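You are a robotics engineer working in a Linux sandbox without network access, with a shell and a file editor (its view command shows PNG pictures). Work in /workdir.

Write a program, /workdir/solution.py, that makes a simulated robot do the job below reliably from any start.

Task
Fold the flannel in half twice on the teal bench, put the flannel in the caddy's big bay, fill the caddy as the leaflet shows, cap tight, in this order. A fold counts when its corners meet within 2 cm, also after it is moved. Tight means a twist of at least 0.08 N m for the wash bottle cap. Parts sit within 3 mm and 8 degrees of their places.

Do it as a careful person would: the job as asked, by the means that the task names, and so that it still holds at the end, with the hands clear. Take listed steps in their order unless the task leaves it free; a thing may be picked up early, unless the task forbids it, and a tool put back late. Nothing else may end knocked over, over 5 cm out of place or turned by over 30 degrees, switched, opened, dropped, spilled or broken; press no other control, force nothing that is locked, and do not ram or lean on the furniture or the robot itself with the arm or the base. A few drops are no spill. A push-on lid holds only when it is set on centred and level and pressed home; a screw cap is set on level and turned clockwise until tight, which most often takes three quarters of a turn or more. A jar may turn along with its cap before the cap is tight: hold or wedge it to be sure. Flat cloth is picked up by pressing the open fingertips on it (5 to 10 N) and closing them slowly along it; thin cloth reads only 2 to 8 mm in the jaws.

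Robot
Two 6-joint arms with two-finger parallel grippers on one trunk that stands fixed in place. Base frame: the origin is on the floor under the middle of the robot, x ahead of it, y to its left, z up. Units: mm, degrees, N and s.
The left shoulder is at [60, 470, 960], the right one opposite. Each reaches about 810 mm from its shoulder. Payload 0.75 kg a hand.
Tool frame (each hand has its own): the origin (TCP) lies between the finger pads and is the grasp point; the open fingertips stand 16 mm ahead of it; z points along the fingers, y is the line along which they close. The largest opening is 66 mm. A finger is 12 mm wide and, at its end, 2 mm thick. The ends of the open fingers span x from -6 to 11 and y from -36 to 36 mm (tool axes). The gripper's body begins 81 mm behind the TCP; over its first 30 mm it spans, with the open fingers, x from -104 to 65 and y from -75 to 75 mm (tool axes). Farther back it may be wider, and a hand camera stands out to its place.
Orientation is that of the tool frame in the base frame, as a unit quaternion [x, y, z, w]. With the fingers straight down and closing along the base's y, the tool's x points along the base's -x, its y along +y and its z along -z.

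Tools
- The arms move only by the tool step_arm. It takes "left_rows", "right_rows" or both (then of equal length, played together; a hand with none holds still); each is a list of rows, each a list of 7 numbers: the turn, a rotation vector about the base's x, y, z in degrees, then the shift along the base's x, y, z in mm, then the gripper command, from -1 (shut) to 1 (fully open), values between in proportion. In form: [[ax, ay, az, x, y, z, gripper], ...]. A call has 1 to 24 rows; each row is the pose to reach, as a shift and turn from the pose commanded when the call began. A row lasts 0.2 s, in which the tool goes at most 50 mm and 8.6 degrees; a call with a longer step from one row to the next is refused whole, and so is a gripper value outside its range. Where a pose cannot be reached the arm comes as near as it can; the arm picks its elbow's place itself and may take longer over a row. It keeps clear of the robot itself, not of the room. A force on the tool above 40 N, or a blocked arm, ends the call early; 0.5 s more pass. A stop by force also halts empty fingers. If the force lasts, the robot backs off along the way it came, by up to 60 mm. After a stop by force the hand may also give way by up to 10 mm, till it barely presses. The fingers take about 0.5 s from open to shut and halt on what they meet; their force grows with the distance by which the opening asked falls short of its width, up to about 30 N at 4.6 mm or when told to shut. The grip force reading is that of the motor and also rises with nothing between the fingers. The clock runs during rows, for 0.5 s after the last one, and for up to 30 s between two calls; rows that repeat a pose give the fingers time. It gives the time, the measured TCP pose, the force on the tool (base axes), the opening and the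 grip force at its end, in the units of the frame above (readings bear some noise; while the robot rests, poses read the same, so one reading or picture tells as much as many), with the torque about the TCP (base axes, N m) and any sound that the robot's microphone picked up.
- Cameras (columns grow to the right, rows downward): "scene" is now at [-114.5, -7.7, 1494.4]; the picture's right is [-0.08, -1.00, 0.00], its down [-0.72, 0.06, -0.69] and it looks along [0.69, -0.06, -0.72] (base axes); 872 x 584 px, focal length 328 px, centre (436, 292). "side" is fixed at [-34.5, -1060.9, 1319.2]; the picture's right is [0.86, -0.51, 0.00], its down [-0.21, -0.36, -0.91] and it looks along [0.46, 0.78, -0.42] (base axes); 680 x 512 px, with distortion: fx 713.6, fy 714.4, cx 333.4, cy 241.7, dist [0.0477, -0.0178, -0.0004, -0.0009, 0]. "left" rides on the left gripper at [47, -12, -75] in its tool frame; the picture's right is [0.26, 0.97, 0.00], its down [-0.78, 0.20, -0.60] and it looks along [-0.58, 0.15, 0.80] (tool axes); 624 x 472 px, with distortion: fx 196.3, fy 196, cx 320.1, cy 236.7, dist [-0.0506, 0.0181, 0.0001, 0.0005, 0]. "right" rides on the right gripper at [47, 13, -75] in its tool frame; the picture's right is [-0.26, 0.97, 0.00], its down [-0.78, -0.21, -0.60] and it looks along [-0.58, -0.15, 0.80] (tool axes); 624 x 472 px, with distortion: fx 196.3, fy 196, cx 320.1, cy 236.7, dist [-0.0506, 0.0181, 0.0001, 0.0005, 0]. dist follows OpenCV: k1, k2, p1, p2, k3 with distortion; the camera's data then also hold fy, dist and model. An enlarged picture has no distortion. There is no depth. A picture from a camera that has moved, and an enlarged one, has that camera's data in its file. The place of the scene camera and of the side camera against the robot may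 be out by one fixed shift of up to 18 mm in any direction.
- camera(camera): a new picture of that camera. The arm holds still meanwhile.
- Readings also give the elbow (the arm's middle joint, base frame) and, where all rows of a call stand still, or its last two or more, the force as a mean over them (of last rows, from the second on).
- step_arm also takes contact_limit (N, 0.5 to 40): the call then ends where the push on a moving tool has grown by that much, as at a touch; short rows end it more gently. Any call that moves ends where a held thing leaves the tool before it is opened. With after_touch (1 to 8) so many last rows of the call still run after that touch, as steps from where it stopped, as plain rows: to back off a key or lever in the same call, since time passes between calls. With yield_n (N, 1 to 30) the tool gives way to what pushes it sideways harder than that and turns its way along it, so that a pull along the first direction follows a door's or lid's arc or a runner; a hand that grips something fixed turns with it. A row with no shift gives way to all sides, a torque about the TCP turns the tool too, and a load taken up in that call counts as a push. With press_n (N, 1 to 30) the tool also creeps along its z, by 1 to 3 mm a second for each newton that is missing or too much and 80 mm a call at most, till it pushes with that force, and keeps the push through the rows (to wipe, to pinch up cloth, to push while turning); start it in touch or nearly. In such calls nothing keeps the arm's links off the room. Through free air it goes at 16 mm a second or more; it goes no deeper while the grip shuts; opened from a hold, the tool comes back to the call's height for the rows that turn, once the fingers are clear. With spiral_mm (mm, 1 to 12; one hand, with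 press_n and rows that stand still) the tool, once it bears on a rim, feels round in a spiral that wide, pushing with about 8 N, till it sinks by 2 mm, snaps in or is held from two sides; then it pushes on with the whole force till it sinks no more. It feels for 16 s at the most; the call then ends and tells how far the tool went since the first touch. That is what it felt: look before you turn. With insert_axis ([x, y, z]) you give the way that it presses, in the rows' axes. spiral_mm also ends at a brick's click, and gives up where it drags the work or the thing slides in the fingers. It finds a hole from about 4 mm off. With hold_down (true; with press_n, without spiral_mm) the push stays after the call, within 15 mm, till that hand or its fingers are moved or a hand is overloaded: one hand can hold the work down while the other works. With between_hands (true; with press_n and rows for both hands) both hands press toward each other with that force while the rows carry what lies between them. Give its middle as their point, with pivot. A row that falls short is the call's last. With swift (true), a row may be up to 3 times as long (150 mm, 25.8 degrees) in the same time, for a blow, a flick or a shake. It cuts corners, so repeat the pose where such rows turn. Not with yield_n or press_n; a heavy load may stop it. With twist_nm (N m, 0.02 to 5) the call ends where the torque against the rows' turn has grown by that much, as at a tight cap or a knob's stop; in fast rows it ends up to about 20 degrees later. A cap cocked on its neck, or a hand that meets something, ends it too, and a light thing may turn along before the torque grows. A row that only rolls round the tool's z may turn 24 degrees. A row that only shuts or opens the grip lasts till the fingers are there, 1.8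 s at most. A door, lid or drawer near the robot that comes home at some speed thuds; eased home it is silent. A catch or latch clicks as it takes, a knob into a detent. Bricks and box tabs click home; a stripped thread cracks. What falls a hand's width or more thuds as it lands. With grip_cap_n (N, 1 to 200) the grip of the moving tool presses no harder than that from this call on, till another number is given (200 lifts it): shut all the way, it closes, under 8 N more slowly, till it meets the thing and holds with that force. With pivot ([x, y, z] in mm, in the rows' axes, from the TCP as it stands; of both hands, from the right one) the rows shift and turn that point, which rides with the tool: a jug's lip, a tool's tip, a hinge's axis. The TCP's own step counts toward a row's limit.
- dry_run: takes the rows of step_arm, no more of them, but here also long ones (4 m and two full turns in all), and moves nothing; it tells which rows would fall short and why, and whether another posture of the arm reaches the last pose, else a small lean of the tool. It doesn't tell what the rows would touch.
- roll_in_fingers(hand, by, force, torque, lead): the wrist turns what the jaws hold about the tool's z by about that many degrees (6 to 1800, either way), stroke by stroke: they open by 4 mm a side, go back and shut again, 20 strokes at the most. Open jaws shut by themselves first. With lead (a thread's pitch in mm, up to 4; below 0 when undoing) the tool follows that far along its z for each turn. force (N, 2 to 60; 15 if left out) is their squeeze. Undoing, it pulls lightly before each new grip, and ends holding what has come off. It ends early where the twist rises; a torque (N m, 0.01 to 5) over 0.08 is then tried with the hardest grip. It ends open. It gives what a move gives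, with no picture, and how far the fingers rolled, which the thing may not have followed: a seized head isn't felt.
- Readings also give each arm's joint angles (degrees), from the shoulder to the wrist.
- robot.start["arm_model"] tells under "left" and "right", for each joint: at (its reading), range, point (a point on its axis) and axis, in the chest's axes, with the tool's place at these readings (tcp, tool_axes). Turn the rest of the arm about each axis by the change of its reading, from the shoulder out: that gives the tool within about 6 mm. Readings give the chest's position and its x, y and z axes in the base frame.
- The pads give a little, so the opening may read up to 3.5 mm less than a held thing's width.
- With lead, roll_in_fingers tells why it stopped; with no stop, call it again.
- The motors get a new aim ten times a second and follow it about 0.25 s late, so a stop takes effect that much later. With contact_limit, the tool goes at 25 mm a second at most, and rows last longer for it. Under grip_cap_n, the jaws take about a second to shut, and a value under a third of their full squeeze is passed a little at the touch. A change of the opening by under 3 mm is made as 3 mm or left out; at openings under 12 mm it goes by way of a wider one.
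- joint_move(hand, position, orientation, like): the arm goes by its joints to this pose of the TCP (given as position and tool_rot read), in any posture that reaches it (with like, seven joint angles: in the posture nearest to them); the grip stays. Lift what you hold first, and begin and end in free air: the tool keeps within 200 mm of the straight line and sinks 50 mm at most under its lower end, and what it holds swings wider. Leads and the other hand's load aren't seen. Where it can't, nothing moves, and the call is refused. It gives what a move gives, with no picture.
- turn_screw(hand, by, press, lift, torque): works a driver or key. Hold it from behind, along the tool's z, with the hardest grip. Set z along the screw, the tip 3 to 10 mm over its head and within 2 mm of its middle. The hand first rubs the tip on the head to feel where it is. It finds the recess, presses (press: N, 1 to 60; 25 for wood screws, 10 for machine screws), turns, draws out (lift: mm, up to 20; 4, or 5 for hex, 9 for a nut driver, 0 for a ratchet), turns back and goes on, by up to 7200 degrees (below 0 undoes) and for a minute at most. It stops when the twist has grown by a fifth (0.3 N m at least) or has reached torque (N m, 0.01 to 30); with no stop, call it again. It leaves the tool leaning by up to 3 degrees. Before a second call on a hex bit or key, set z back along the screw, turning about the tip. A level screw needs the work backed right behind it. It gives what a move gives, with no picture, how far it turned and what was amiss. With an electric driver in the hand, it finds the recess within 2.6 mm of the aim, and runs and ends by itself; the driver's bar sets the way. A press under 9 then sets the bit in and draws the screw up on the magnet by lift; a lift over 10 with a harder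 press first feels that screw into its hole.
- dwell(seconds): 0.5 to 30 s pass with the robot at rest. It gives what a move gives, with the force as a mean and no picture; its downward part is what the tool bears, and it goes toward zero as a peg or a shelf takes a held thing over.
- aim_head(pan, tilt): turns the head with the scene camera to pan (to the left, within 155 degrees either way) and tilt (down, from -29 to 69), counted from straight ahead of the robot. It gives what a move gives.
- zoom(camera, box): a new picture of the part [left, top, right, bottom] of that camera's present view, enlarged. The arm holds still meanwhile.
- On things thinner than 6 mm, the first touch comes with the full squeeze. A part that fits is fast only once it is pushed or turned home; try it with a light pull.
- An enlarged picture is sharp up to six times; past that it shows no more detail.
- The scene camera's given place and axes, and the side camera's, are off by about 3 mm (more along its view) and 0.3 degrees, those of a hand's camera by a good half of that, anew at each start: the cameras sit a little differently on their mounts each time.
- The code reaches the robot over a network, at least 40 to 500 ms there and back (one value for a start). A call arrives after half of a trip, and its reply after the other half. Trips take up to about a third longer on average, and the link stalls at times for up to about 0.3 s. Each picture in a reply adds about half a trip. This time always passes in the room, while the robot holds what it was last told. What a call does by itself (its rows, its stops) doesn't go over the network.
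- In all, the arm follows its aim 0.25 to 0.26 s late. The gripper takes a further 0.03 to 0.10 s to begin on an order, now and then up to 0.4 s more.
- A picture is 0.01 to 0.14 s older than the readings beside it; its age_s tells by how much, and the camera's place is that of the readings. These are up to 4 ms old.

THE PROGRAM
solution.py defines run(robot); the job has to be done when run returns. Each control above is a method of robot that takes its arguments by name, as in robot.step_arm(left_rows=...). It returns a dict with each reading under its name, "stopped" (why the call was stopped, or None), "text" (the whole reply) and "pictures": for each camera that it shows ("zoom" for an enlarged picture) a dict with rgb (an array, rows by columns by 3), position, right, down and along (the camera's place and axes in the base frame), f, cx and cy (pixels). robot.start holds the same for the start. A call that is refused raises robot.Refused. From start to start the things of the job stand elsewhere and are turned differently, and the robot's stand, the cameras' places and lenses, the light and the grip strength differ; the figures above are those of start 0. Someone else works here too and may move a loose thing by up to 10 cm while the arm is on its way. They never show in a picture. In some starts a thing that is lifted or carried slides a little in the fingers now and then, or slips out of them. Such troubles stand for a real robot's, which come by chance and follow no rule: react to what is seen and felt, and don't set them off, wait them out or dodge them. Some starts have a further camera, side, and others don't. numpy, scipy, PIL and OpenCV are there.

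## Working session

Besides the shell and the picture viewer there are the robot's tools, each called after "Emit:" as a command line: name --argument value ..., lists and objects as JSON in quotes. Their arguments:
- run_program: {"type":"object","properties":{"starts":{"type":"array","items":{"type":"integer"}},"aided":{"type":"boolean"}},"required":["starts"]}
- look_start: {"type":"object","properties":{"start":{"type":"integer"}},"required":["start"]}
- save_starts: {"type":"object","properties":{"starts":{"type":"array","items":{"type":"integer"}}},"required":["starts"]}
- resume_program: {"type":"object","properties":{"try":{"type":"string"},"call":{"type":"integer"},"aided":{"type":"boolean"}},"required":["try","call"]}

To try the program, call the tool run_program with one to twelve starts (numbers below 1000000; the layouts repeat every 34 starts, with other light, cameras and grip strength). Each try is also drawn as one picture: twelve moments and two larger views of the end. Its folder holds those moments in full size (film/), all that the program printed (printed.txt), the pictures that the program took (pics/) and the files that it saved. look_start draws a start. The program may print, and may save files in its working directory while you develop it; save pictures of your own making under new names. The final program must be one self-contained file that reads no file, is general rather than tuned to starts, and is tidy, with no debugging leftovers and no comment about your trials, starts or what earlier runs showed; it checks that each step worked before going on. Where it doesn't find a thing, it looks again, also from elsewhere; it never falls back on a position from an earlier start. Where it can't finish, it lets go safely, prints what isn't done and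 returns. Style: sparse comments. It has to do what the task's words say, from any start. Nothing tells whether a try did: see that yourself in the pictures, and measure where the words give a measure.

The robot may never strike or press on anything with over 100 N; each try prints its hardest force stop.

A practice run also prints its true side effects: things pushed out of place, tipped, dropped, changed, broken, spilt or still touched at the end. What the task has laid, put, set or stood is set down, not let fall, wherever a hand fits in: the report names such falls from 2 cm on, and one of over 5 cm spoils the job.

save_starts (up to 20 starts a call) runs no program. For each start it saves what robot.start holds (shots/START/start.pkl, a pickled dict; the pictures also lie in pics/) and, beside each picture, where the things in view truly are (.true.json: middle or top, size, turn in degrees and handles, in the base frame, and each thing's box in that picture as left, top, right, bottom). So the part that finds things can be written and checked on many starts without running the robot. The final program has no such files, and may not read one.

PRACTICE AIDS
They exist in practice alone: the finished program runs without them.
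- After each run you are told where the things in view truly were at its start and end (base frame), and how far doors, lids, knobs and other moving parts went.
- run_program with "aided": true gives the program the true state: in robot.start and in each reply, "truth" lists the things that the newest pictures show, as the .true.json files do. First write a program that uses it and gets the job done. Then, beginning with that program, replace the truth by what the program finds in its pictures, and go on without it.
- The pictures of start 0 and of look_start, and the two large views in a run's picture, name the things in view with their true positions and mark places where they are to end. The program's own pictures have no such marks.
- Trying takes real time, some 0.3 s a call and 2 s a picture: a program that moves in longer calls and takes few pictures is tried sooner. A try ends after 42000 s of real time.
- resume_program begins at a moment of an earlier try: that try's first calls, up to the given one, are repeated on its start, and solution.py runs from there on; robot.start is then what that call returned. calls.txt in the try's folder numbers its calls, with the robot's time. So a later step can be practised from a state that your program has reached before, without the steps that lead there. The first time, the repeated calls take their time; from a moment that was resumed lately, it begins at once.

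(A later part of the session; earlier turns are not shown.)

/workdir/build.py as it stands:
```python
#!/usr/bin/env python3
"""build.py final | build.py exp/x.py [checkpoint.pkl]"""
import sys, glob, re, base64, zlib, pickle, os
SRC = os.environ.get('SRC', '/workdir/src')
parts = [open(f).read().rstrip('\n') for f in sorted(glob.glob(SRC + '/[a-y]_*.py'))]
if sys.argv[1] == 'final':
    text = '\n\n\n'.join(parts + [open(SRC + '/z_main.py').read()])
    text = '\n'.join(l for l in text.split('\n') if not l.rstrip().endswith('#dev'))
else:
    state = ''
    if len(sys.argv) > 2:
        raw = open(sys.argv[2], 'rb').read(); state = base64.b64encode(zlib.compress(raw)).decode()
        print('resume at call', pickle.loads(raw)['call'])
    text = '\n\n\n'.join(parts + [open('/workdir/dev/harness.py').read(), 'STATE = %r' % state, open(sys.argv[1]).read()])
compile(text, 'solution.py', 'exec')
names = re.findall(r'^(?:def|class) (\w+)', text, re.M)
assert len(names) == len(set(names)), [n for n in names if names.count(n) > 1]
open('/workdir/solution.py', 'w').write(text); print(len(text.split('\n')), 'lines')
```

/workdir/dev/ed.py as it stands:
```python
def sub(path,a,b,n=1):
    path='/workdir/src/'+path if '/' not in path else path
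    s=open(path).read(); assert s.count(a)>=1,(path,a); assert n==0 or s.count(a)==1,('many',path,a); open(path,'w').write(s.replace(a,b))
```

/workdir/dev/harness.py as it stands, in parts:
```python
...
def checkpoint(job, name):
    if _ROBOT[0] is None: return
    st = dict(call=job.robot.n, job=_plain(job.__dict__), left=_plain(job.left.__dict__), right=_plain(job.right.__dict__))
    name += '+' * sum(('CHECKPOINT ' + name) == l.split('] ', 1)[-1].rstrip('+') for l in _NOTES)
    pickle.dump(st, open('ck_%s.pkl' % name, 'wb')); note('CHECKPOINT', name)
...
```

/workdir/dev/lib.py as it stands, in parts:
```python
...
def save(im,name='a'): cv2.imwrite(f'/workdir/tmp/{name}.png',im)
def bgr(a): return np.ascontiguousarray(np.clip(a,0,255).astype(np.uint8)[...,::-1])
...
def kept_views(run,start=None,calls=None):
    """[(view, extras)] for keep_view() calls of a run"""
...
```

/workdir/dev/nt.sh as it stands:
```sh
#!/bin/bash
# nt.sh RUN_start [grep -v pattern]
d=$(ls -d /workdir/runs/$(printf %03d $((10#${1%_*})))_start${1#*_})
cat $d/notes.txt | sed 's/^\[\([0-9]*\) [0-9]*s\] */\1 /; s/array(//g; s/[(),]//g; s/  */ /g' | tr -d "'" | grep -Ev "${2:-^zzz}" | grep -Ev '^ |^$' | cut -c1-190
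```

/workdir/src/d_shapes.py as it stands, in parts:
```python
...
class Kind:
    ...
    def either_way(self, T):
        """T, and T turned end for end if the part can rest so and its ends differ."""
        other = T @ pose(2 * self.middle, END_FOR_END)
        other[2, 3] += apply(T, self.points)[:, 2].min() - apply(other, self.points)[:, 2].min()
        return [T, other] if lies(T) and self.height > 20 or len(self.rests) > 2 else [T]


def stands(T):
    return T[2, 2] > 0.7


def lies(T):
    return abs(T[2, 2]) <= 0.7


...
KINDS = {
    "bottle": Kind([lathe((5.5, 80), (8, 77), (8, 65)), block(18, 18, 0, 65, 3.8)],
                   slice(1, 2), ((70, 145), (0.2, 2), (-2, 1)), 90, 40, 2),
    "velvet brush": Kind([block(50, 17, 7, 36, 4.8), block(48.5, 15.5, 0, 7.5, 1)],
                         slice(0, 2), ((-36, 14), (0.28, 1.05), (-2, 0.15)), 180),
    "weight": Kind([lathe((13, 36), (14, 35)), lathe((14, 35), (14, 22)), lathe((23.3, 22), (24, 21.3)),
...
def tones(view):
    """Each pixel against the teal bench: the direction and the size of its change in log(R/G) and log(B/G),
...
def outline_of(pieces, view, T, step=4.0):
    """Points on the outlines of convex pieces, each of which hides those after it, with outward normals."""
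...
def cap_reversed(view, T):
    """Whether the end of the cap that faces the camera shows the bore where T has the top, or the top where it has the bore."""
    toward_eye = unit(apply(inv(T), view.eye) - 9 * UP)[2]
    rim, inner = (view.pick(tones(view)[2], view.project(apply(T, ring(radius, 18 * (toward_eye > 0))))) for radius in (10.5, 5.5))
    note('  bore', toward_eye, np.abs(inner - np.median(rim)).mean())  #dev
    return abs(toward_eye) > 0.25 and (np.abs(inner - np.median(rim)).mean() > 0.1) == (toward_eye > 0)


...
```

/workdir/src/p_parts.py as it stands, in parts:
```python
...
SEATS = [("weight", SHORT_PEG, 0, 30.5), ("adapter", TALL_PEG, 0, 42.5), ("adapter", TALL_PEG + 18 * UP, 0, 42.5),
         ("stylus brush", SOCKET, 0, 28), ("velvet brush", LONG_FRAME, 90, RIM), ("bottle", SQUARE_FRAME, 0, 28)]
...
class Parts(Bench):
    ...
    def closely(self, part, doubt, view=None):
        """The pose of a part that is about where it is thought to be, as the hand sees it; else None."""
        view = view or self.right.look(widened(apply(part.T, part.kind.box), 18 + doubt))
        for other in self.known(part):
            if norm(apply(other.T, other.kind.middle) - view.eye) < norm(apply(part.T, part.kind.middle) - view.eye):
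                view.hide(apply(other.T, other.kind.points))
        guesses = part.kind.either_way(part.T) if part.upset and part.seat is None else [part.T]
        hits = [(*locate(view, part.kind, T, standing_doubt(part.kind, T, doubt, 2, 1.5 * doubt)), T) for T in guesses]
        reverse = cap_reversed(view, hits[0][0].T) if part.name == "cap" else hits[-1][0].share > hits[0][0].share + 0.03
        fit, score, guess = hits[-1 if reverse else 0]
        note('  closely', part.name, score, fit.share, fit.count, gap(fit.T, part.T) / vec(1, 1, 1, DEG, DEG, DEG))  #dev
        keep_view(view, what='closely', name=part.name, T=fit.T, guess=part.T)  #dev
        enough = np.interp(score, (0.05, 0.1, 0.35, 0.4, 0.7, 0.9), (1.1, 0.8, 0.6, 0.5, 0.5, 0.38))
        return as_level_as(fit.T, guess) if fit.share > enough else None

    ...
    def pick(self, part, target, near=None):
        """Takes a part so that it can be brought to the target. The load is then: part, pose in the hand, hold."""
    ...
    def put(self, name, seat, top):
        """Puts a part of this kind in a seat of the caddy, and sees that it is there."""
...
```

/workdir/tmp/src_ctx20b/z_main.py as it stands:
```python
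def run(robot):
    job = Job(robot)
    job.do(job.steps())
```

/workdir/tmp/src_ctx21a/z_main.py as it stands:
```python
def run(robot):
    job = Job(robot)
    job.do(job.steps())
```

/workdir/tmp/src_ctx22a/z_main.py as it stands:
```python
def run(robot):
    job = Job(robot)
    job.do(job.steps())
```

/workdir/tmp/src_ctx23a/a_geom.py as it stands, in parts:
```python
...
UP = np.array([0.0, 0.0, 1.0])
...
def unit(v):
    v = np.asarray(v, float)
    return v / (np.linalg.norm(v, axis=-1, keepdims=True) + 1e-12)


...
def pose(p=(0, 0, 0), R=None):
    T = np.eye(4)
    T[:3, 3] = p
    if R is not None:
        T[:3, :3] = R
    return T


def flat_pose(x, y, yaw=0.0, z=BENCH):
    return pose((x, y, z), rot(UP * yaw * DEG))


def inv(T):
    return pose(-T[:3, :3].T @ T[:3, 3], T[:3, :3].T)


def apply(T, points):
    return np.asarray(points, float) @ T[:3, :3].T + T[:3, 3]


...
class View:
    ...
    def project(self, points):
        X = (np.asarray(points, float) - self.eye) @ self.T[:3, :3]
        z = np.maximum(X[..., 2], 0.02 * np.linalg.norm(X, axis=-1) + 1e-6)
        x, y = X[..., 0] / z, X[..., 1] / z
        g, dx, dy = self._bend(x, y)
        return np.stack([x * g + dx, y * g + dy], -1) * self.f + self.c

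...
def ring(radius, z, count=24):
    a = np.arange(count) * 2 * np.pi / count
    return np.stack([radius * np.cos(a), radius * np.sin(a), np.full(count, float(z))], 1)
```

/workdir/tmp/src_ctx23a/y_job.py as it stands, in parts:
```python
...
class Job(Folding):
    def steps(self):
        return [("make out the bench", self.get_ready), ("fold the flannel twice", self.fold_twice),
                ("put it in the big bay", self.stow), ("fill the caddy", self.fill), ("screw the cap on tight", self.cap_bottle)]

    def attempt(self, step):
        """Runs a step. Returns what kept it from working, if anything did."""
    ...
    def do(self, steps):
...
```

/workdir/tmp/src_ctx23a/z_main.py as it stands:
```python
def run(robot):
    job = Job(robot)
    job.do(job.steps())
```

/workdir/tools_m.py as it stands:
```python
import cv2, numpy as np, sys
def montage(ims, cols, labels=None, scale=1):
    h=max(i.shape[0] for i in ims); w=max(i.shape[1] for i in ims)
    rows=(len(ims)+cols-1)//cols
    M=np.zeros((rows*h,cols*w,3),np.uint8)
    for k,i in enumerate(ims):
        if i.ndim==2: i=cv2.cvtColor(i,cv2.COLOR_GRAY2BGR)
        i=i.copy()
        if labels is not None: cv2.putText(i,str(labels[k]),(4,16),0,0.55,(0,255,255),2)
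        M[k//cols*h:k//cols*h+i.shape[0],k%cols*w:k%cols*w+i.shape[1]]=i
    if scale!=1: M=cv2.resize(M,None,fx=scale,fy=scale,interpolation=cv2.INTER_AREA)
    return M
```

```bash
cd /workdir/dev; cat > /tmp/e.py <<'E'
from ed import sub
sub('p_parts.py', '''        reverse = cap_reversed(view, hits[0][0].T) if part.name == "cap" else hits[-1][0].share > hits[0][0].share + 0.03
''', '''        evidence = [fit.count * (fit.share - 0.55) for fit, *_ in hits]
        reverse = cap_reversed(view, hits[0][0].T) if part.name == "cap" else evidence[-1] > evidence[0] + 4
''')
E
python3 - < /tmp/e.py; cd ..; cat > exp/u3.py <<'E'
def experiment(job):
    name, at, yaw, top = SEATS[-1]
    job.attempt(lambda: job.put(name, pose(at) @ flat_pose(0, 0, yaw, 0), top))
    checkpoint(job, 'bottle')
    job.do(job.steps()[4:])
E
./build.py exp/u3.py runs/181_start13/ck_velvet.pkl; ls runs | tail -3
```

```text
resume at call 501
2287 lines
179_start13
180_start13
181_start13
```

Emit:
resume_program --try "181_start13" --call 501 --aided true

```text
start 13: the program ran to its end; ended at 1275 s after 112 calls; force stops 0; side effects: none; picture: runs/182_start13/film.png
truly, at the start (base frame, mm): flannel middle [407.0, 221.0, 741.0], its own corners [[224.0, 346.0, 741.0], [281.0, 50.0, 741.0], [580.0, 100.0, 741.0], [523.0, 397.0, 743.0]], 100% lying open; teal bench top [520.0, 80.0, 740.0], turned -90.0 degrees; caddy's big bay top [451.0, -70.0, 748.0], turned -90.0 degrees; velvet record brush middle [253.0, -323.0, 758.0], turned 102.0 degrees; record wash bottle middle [326.0, -277.0, 780.0], turned -84.0 degrees; record weight middle [357.0, -422.0, 758.0], turned 125.0 degrees; spindle adapter middle [404.0, -323.0, 749.0], turned 5.0 degrees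; spindle adapter middle [646.0, -256.0, 749.0], turned -81.0 degrees; stylus brush middle [387.0, -259.0, 760.0], turned 34.0 degrees; wash bottle cap middle [611.0, -397.0, 749.0], turned 51.0 degrees; brush stand middle [495.0, -235.0, 749.0], turned 180.0 degrees; record care caddy middle [385.0, -70.0, 761.0], turned -90.0 degrees; leaflet middle [683.0, 13.0, 873.0], turned -87.0 degrees
truly, at the end (base frame, mm): flannel middle [475.0, -37.0, 755.0], its own corners [[542.0, 23.0, 749.0], [542.0, 26.0, 750.0], [542.0, 25.0, 749.0], [542.0, 19.0, 753.0]], 23% lying open; teal bench top [520.0, 80.0, 740.0], turned -90.0 degrees; caddy's big bay top [451.0, -70.0, 748.0], turned -90.0 degrees; velvet record brush middle [254.0, -35.0, 772.0], turned -90.0 degrees; record wash bottle middle [257.0, -134.0, 794.0], turned 90.0 degrees; record weight middle [316.0, -10.0, 772.0], turned 104.0 degrees; spindle adapter middle [557.0, -326.0, 759.0], turned 30.0 degrees; spindle adapter middle [292.0, -76.0, 768.0], turned -76.0 degrees; stylus brush middle [323.0, -135.0, 774.0], turned -93.0 degrees; wash bottle cap middle [463.0, -425.0, 753.0], turned 38.0 degrees; brush stand middle [495.0, -235.0, 749.0], turned 180.0 degrees
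Not done: screw the cap on tight (the cap could not be picked up)
```

```bash
cd /workdir/dev; ./nt.sh 182_13 'settle' | cut -c1-160
```

```text
501 pick bottle 7.96 tilt 40.11 facing 89.25 48 36 False 15 0
504 closely bottle 0.91 0.70 217 [ 2.05 0.09 -2.83 0.04 -0.07 -0.11]
506 closely bottle 0.90 0.72 234 [-0.07 0.26 0.09 0.11 -0.08 0.23]
509 gripped 34.70 16.00 [ 0.96 0.06 -0.53]
513 in hand bottle 0.90 0.78 192 [-1.09 -0.56 -1.79 0.35 1.18 -0.06]
513 caddy 0.77 102 [ 0.58 0.06 0.52 0.02 -0.05 -0.02]
516 entered [-0.76 -0.12 6.05] 15.00 [ 0. -0.5 1.2]
517 down [-0.71 -0.1 -1.34] [-0.3 -2. 4.2]
520 caddy 0.81 162 [ 0.09 0.31 1.19 0.1 -0.24 0.12]
520 closely bottle 0.68 0.78 252 [-0.64 0.47 1.17 -0.23 -0.27 -0.04]
520 SEATED bottle 0.63
520 CHECKPOINT bottle
520 pick cap 103.45 tilt 127.01 facing 60.00 9.5 27 True 12 0
522 bore -0.34 0.8473026
522 closely cap 0.88 0.78 70 [ 3.54 1.29 -3.21 -0.02 0.06 -0. ]
524 bore -0.26 0.7367467
524 closely cap 0.78 0.84 78 [-0.23 0.28 0.53 -0.04 0.02 0. ]
527 gripped 25.70 9.60 [ 0.41 -1.06 -0.13]
528 set down cap [ 456.06 -417.32 740. ]
531 in hand cap 0.78 0.75 42 [-0.63 -0.1 -0.25 -0.31 0.22 0.4 ]
535 pick cap 4.83 tilt 40.00 facing -52.41 9.5 27 True 12 0
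537 bore 0.90 0.03309697
537 closely cap 0.93 0.82 81 [-0.49 -5.35 -2.47 0.01 0.01 6.1 ]
539 bore 0.95 0.12821941
539 closely cap 0.90 0.78 67 [-10.82 13.21 0.34 114.78 102.98 89.32]
539 pick cap 9.06 tilt 40.00 facing 130.11 9.5 27 True 12 0
542 bore 0.93 0.43891835
542 closely cap 0.93 0.84 76 [ 10.04 -13.94 0.74 120.47 96.92 89.59]
542 pick cap 4.78 tilt 40.00 facing -52.48 9.5 27 True 12 0
545 bore 0.90 0.025732895
545 closely cap 0.94 0.73 74 [ 0.77 0.62 -1.12 0.01 0.01 5.8 ]
547 bore 0.95 0.20193453
547 closely cap 0.87 0.65 56 [ -9.86 11.39 0.34 115.16 102.92 89.48]
547 pick cap 9.09 tilt 40.00 facing 130.27 9.5 27 True 12 0
550 bore 0.93 0.42700347
550 closely cap 0.93 0.82 73 [ 9.16 -12.26 0.79 120.31 96.94 89.52]
550 pick cap 4.78 tilt 40.00 facing -52.56 9.5 27 True 12 0
553 bore 0.90 0.025951028
553 closely cap 0.95 0.79 81 [ 0.83 0.92 -1.05 0.01 0. 5.56]
555 bore 0.95 0.12697697
555 closely cap 0.89 0.71 61 [-10. 10.71 -0.18 114.57 104.82 89.99]
555 pick cap 75.75 tilt 41.47 facing 122.67 9.5 27 True 12 0
558 bore 0.91 0.39240396
558 closely cap 0.97 0.91 82 [ 8.62 -11.54 1.32 118.31 98.36 89.12]
558 TROUBLE Traceback most recent call last:
<run_path>.Trouble: the cap could not be picked up
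561 pick cap 4.77 tilt 40.00 facing -52.45 9.5 27 True 12 0
563 bore 0.91 0.027438859
563 closely cap 0.96 0.74 75 [ 1.53 0.46 -1.09 0. -0. 5.08]
565 bore 0.94 0.13642637
565 closely cap 0.91 0.70 61 [-10.35 11.29 -0.03 114.85 104.9 90.15]
565 pick cap 75.77 tilt 41.47 facing 122.94 9.5 27 True 12 0
568 bore 0.91 0.40910515
568 closely cap 0.98 0.89 80 [ 9.01 -12.03 1.17 118.33 97.76 88.87]
568 pick cap 4.81 tilt 40.00 facing -53.07 9.5 27 True 12 0
571 bore 0.90 0.023987174
571 closely cap 0.95 0.77 79 [ 1.21 0.84 -1.27 0.01 0.01 6.67]
573 bore 0.95 0.1345424
573 closely cap 0.90 0.76 66 [-10.57 11.25 0.05 113.4 106.15 90.02]
573 pick cap 75.80 tilt 41.47 facing 123.38 9.5 27 True 12 0
576 bore 0.91 0.39327374
576 closely cap 0.98 0.87 78 [ 9.73 -11.61 0.66 116.97 100.11 89.17]
576 pick cap 4.71 tilt 40.00 facing -51.51 9.5 27 True 12 0
579 bore 0.90 0.024531702
579 closely cap 0.95 0.73 74 [ 0.97 0.46 -0.48 0. 0. 4.84]
581 bore 0.95 0.12631619
581 closely cap 0.91 0.76 66 [-10.39 11.04 0.08 113.69 106.04 90.1 ]
581 pick cap 75.80 tilt 41.47 facing 123.44 9.5 27 True 12 0
584 bore 0.91 0.40234855
584 closely cap 0.97 0.89 80 [ 9.31 -12.25 0.99 117.43 98.88 88.89]
584 TROUBLE Traceback most recent call last:
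<run_path>.Trouble: the cap could not be picked up
587 pick cap 4.77 tilt 40.00 facing -52.50 9.5 27 True 12 0
589 bore 0.90 0.02307268
589 closely cap 0.96 0.78 80 [ 0.84 1.2 -1.27 0.01 0.01 6.05]
591 bore 0.95 0.14778052
591 closely cap 0.82 0.63 54 [-10.19 11.32 0.26 114.51 103.85 89.57]
591 pick cap 75.68 tilt 41.47 facing 121.61 9.5 27 True 12 0
594 bore 0.91 0.41354433
594 closely cap 0.96 0.92 85 [ 9.34 -12.33 1.17 119.61 97.45 89.37]
594 pick cap 4.77 tilt 40.00 facing -52.52 9.5 27 True 12 0
597 bore 0.90 0.021961132
597 closely cap 0.97 0.76 78 [ 1.37 0.84 -1.37 0.01 0. 5.86]
599 bore 0.94 0.11058116
599 closely cap 0.91 0.69 60 [-10.93 11.3 0.17 113.31 106.83 90.26]
599 pick cap 75.84 tilt 41.47 facing 124.06 9.5 27 True 12 0
602 bore 0.91 0.3853042
602 closely cap 0.98 0.88 80 [ 9.61 -12.25 1.16 116.53 99.77 88.81]
602 pick cap 4.75 tilt 40.00 facing -52.17 9.5 27 True 12 0
605 bore 0.90 0.025331816
605 closely cap 0.95 0.71 72 [ 1.09 1.09 -1.1 -0. -0.01 5.49]
607 bore 0.95 0.12429023
607 closely cap 0.93 0.74 64 [-10.68 11.11 -0.12 113.55 106.37 90.17]
607 pick cap 75.82 tilt 41.47 facing 123.70 9.5 27 True 12 0
610 bore 0.91 0.40447482
610 closely cap 0.97 0.86 80 [ 9.61 -12.02 1.21 116.99 99.41 88.89]
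610 TROUBLE Traceback most recent call last:
<run_path>.Trouble: the cap could not be picked up
613 END wall 204.60 cpu 24.12
```

```bash
cd /workdir/dev; cat > capv.py <<'E'
from lib import *
r,s=map(int,sys.argv[1].split('_')); ims=[];names=[]
for v,k in kept_views(r,s,[int(a) for a in sys.argv[2:]]):
    kind=KINDS[k['name']]; im=bgr(v.rgb); im[v.hidden]//=2
    for T,col in ((k['guess'],(255,0,0)),(k['T'],(0,255,0))):
        for u in outline_of(kind.pieces,v,T)[1]: cv2.circle(im,tuple(int(a) for a in u),1,col,-1)
    ims.append(cv2.resize(im,(520,390),interpolation=cv2.INTER_AREA)); names.append(k['file'][-7:-4])
save(montage(ims,3,names,1.0))
E
python3 capv.py 182_13 537 539 542
```

```text
(no output)
```

View /workdir/tmp/a.png

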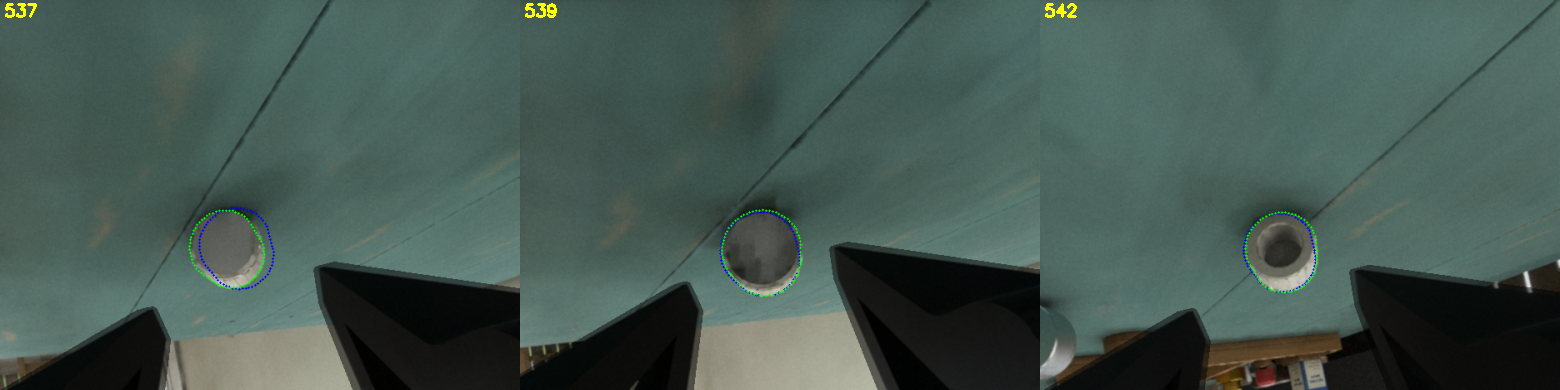

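```bash
cd /workdir/dev; cat > /tmp/e.py <<'E'
from ed import sub
sub('p_parts.py', '''        guesses = part.kind.either_way(part.T) if part.upset and part.seat is None else [part.T]
''', '''        guesses = part.kind.either_way(part.T) if part.upset and doubt > 2 else [part.T]
''')
E
python3 - < /tmp/e.py; cat > bore.py <<'E'
from lib import *
import io,contextlib
for d in sorted(glob.glob('/workdir/runs/1[678]*')):
  r,s=int(d.split('/')[-1][:3]),int(d.split('start')[1])
  if not os.path.exists(d+'/notes.txt'): continue
  L=[l for l in open(d+'/notes.txt') if 'closely cap' in l or 'pick cap' in l]
  calls=[int(b[1:].split()[0]) for a,b in zip(L,L[1:]) if 'pick cap' in a and 'closely' in b]
  out=[]
  for v,k in kept_views(r,s,calls):
    if k.get('what')!='closely': continue
    T=k['T']; te=unit(apply(inv(T), v.eye) - 9 * UP)[2]
    rim, inner = (v.pick(tones(v)[2], v.project(apply(T, ring(radius, 18 * (te > 0))))) for radius in (10.5, 5.5))
    out.append('%s%s %.1f:%.2f'%(k['file'][-7:-4],'L' if lies(T) else 'S' if stands(T) else 'H',te,np.abs(inner - np.median(rim)).mean()))
  if out: print(r,s,' '.join(out[:10]))
E
python3 bore.py
```

```text
162 12 391S 1.0:0.01
162 14 415S 0.9:0.02
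162 4 361S 0.9:0.02
162 8 359S 1.0:0.01
162 9 356S 1.0:0.01
176 10 350S 0.8:0.01
176 11 342S 1.0:0.01
176 12 368S 1.0:0.01
176 13 330S 0.9:0.01
176 17 326S 0.8:0.01
176 19 329S 1.0:0.03
176 21 367S 1.0:0.03 371S 0.3:0.02 373H -1.0:0.01 375S 0.3:0.02 377H -0.9:0.01 379S 0.3:0.03 384H -1.0:0.01 386S 0.3:0.03 388H -1.0:0.01 390S 0.3:0.02
176 3 344S 1.0:0.01
176 4 348S 1.0:0.01
176 8 362S 0.9:0.01
178 13 221S 0.3:0.01
179 13 221S 0.5:0.01 236L -0.9:0.50
182 13 522H -0.3:0.85 537L 0.9:0.03 542L -0.9:0.55 545L 0.9:0.03 550L -0.9:0.52 553L 0.9:0.03 558L -0.9:0.50 563L 0.9:0.03 568L -0.9:0.47 571L 0.9:0.02
```

```bash
cd /workdir/dev; cat > /tmp/e.py <<'E'
from ed import sub
sub('d_shapes.py', '''np.median(rim)).mean() > 0.1) ==''', '''np.median(rim)).mean() > 0.22) ==''')
E
python3 - < /tmp/e.py; cd ..; cat > exp/u4.py <<'E'
def experiment(job):
    job.do(job.steps()[4:])
E
./build.py exp/u4.py runs/182_start13/ck_bottle.pkl
```

```text
resume at call 520
2284 lines
```

Emit:
resume_program --try "182_start13" --call 520 --aided true

```text
start 13: the program ran to its end; ended at 1218 s after 88 calls; force stops 0; side effects: none; picture: runs/183_start13/film.png
truly, at the start (base frame, mm): flannel middle [407.0, 221.0, 741.0], its own corners [[224.0, 346.0, 741.0], [281.0, 50.0, 741.0], [580.0, 100.0, 741.0], [523.0, 397.0, 743.0]], 100% lying open; teal bench top [520.0, 80.0, 740.0], turned -90.0 degrees; caddy's big bay top [451.0, -70.0, 748.0], turned -90.0 degrees; velvet record brush middle [253.0, -323.0, 758.0], turned 102.0 degrees; record wash bottle middle [326.0, -277.0, 780.0], turned -84.0 degrees; record weight middle [357.0, -422.0, 758.0], turned 125.0 degrees; spindle adapter middle [404.0, -323.0, 749.0], turned 5.0 degrees;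 spindle adapter middle [646.0, -256.0, 749.0], turned -81.0 degrees; stylus brush middle [387.0, -259.0, 760.0], turned 34.0 degrees; wash bottle cap middle [611.0, -397.0, 749.0], turned 51.0 degrees; brush stand middle [495.0, -235.0, 749.0], turned 180.0 degrees; record care caddy middle [385.0, -70.0, 761.0], turned -90.0 degrees; leaflet middle [683.0, 13.0, 873.0], turned -87.0 degrees
truly, at the end (base frame, mm): flannel middle [475.0, -37.0, 755.0], its own corners [[542.0, 23.0, 749.0], [542.0, 26.0, 750.0], [542.0, 25.0, 749.0], [542.0, 19.0, 753.0]], 23% lying open; teal bench top [520.0, 80.0, 740.0], turned -90.0 degrees; caddy's big bay top [451.0, -70.0, 748.0], turned -90.0 degrees; velvet record brush middle [254.0, -35.0, 772.0], turned -90.0 degrees; record wash bottle middle [257.0, -135.0, 794.0], turned 90.0 degrees; record weight middle [316.0, -10.0, 772.0], turned 104.0 degrees; spindle adapter middle [557.0, -326.0, 759.0], turned 30.0 degrees; spindle adapter middle [292.0, -76.0, 768.0], turned -76.0 degrees; stylus brush middle [323.0, -135.0, 774.0], turned -93.0 degrees; wash bottle cap middle [257.0, -135.0, 830.0], turned -172.0 degrees; brush stand middle [495.0, -235.0, 749.0], turned 180.0 degrees
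```

```bash
cd /workdir; cp -r src tmp/src_ctx24a; ./build.py final; python3 -m pyflakes solution.py 2>/dev/null | head; grep -n "note(\|keep_view\|checkpoint\|true_thing\|traceback" solution.py | head
```

```text
2134 lines
```

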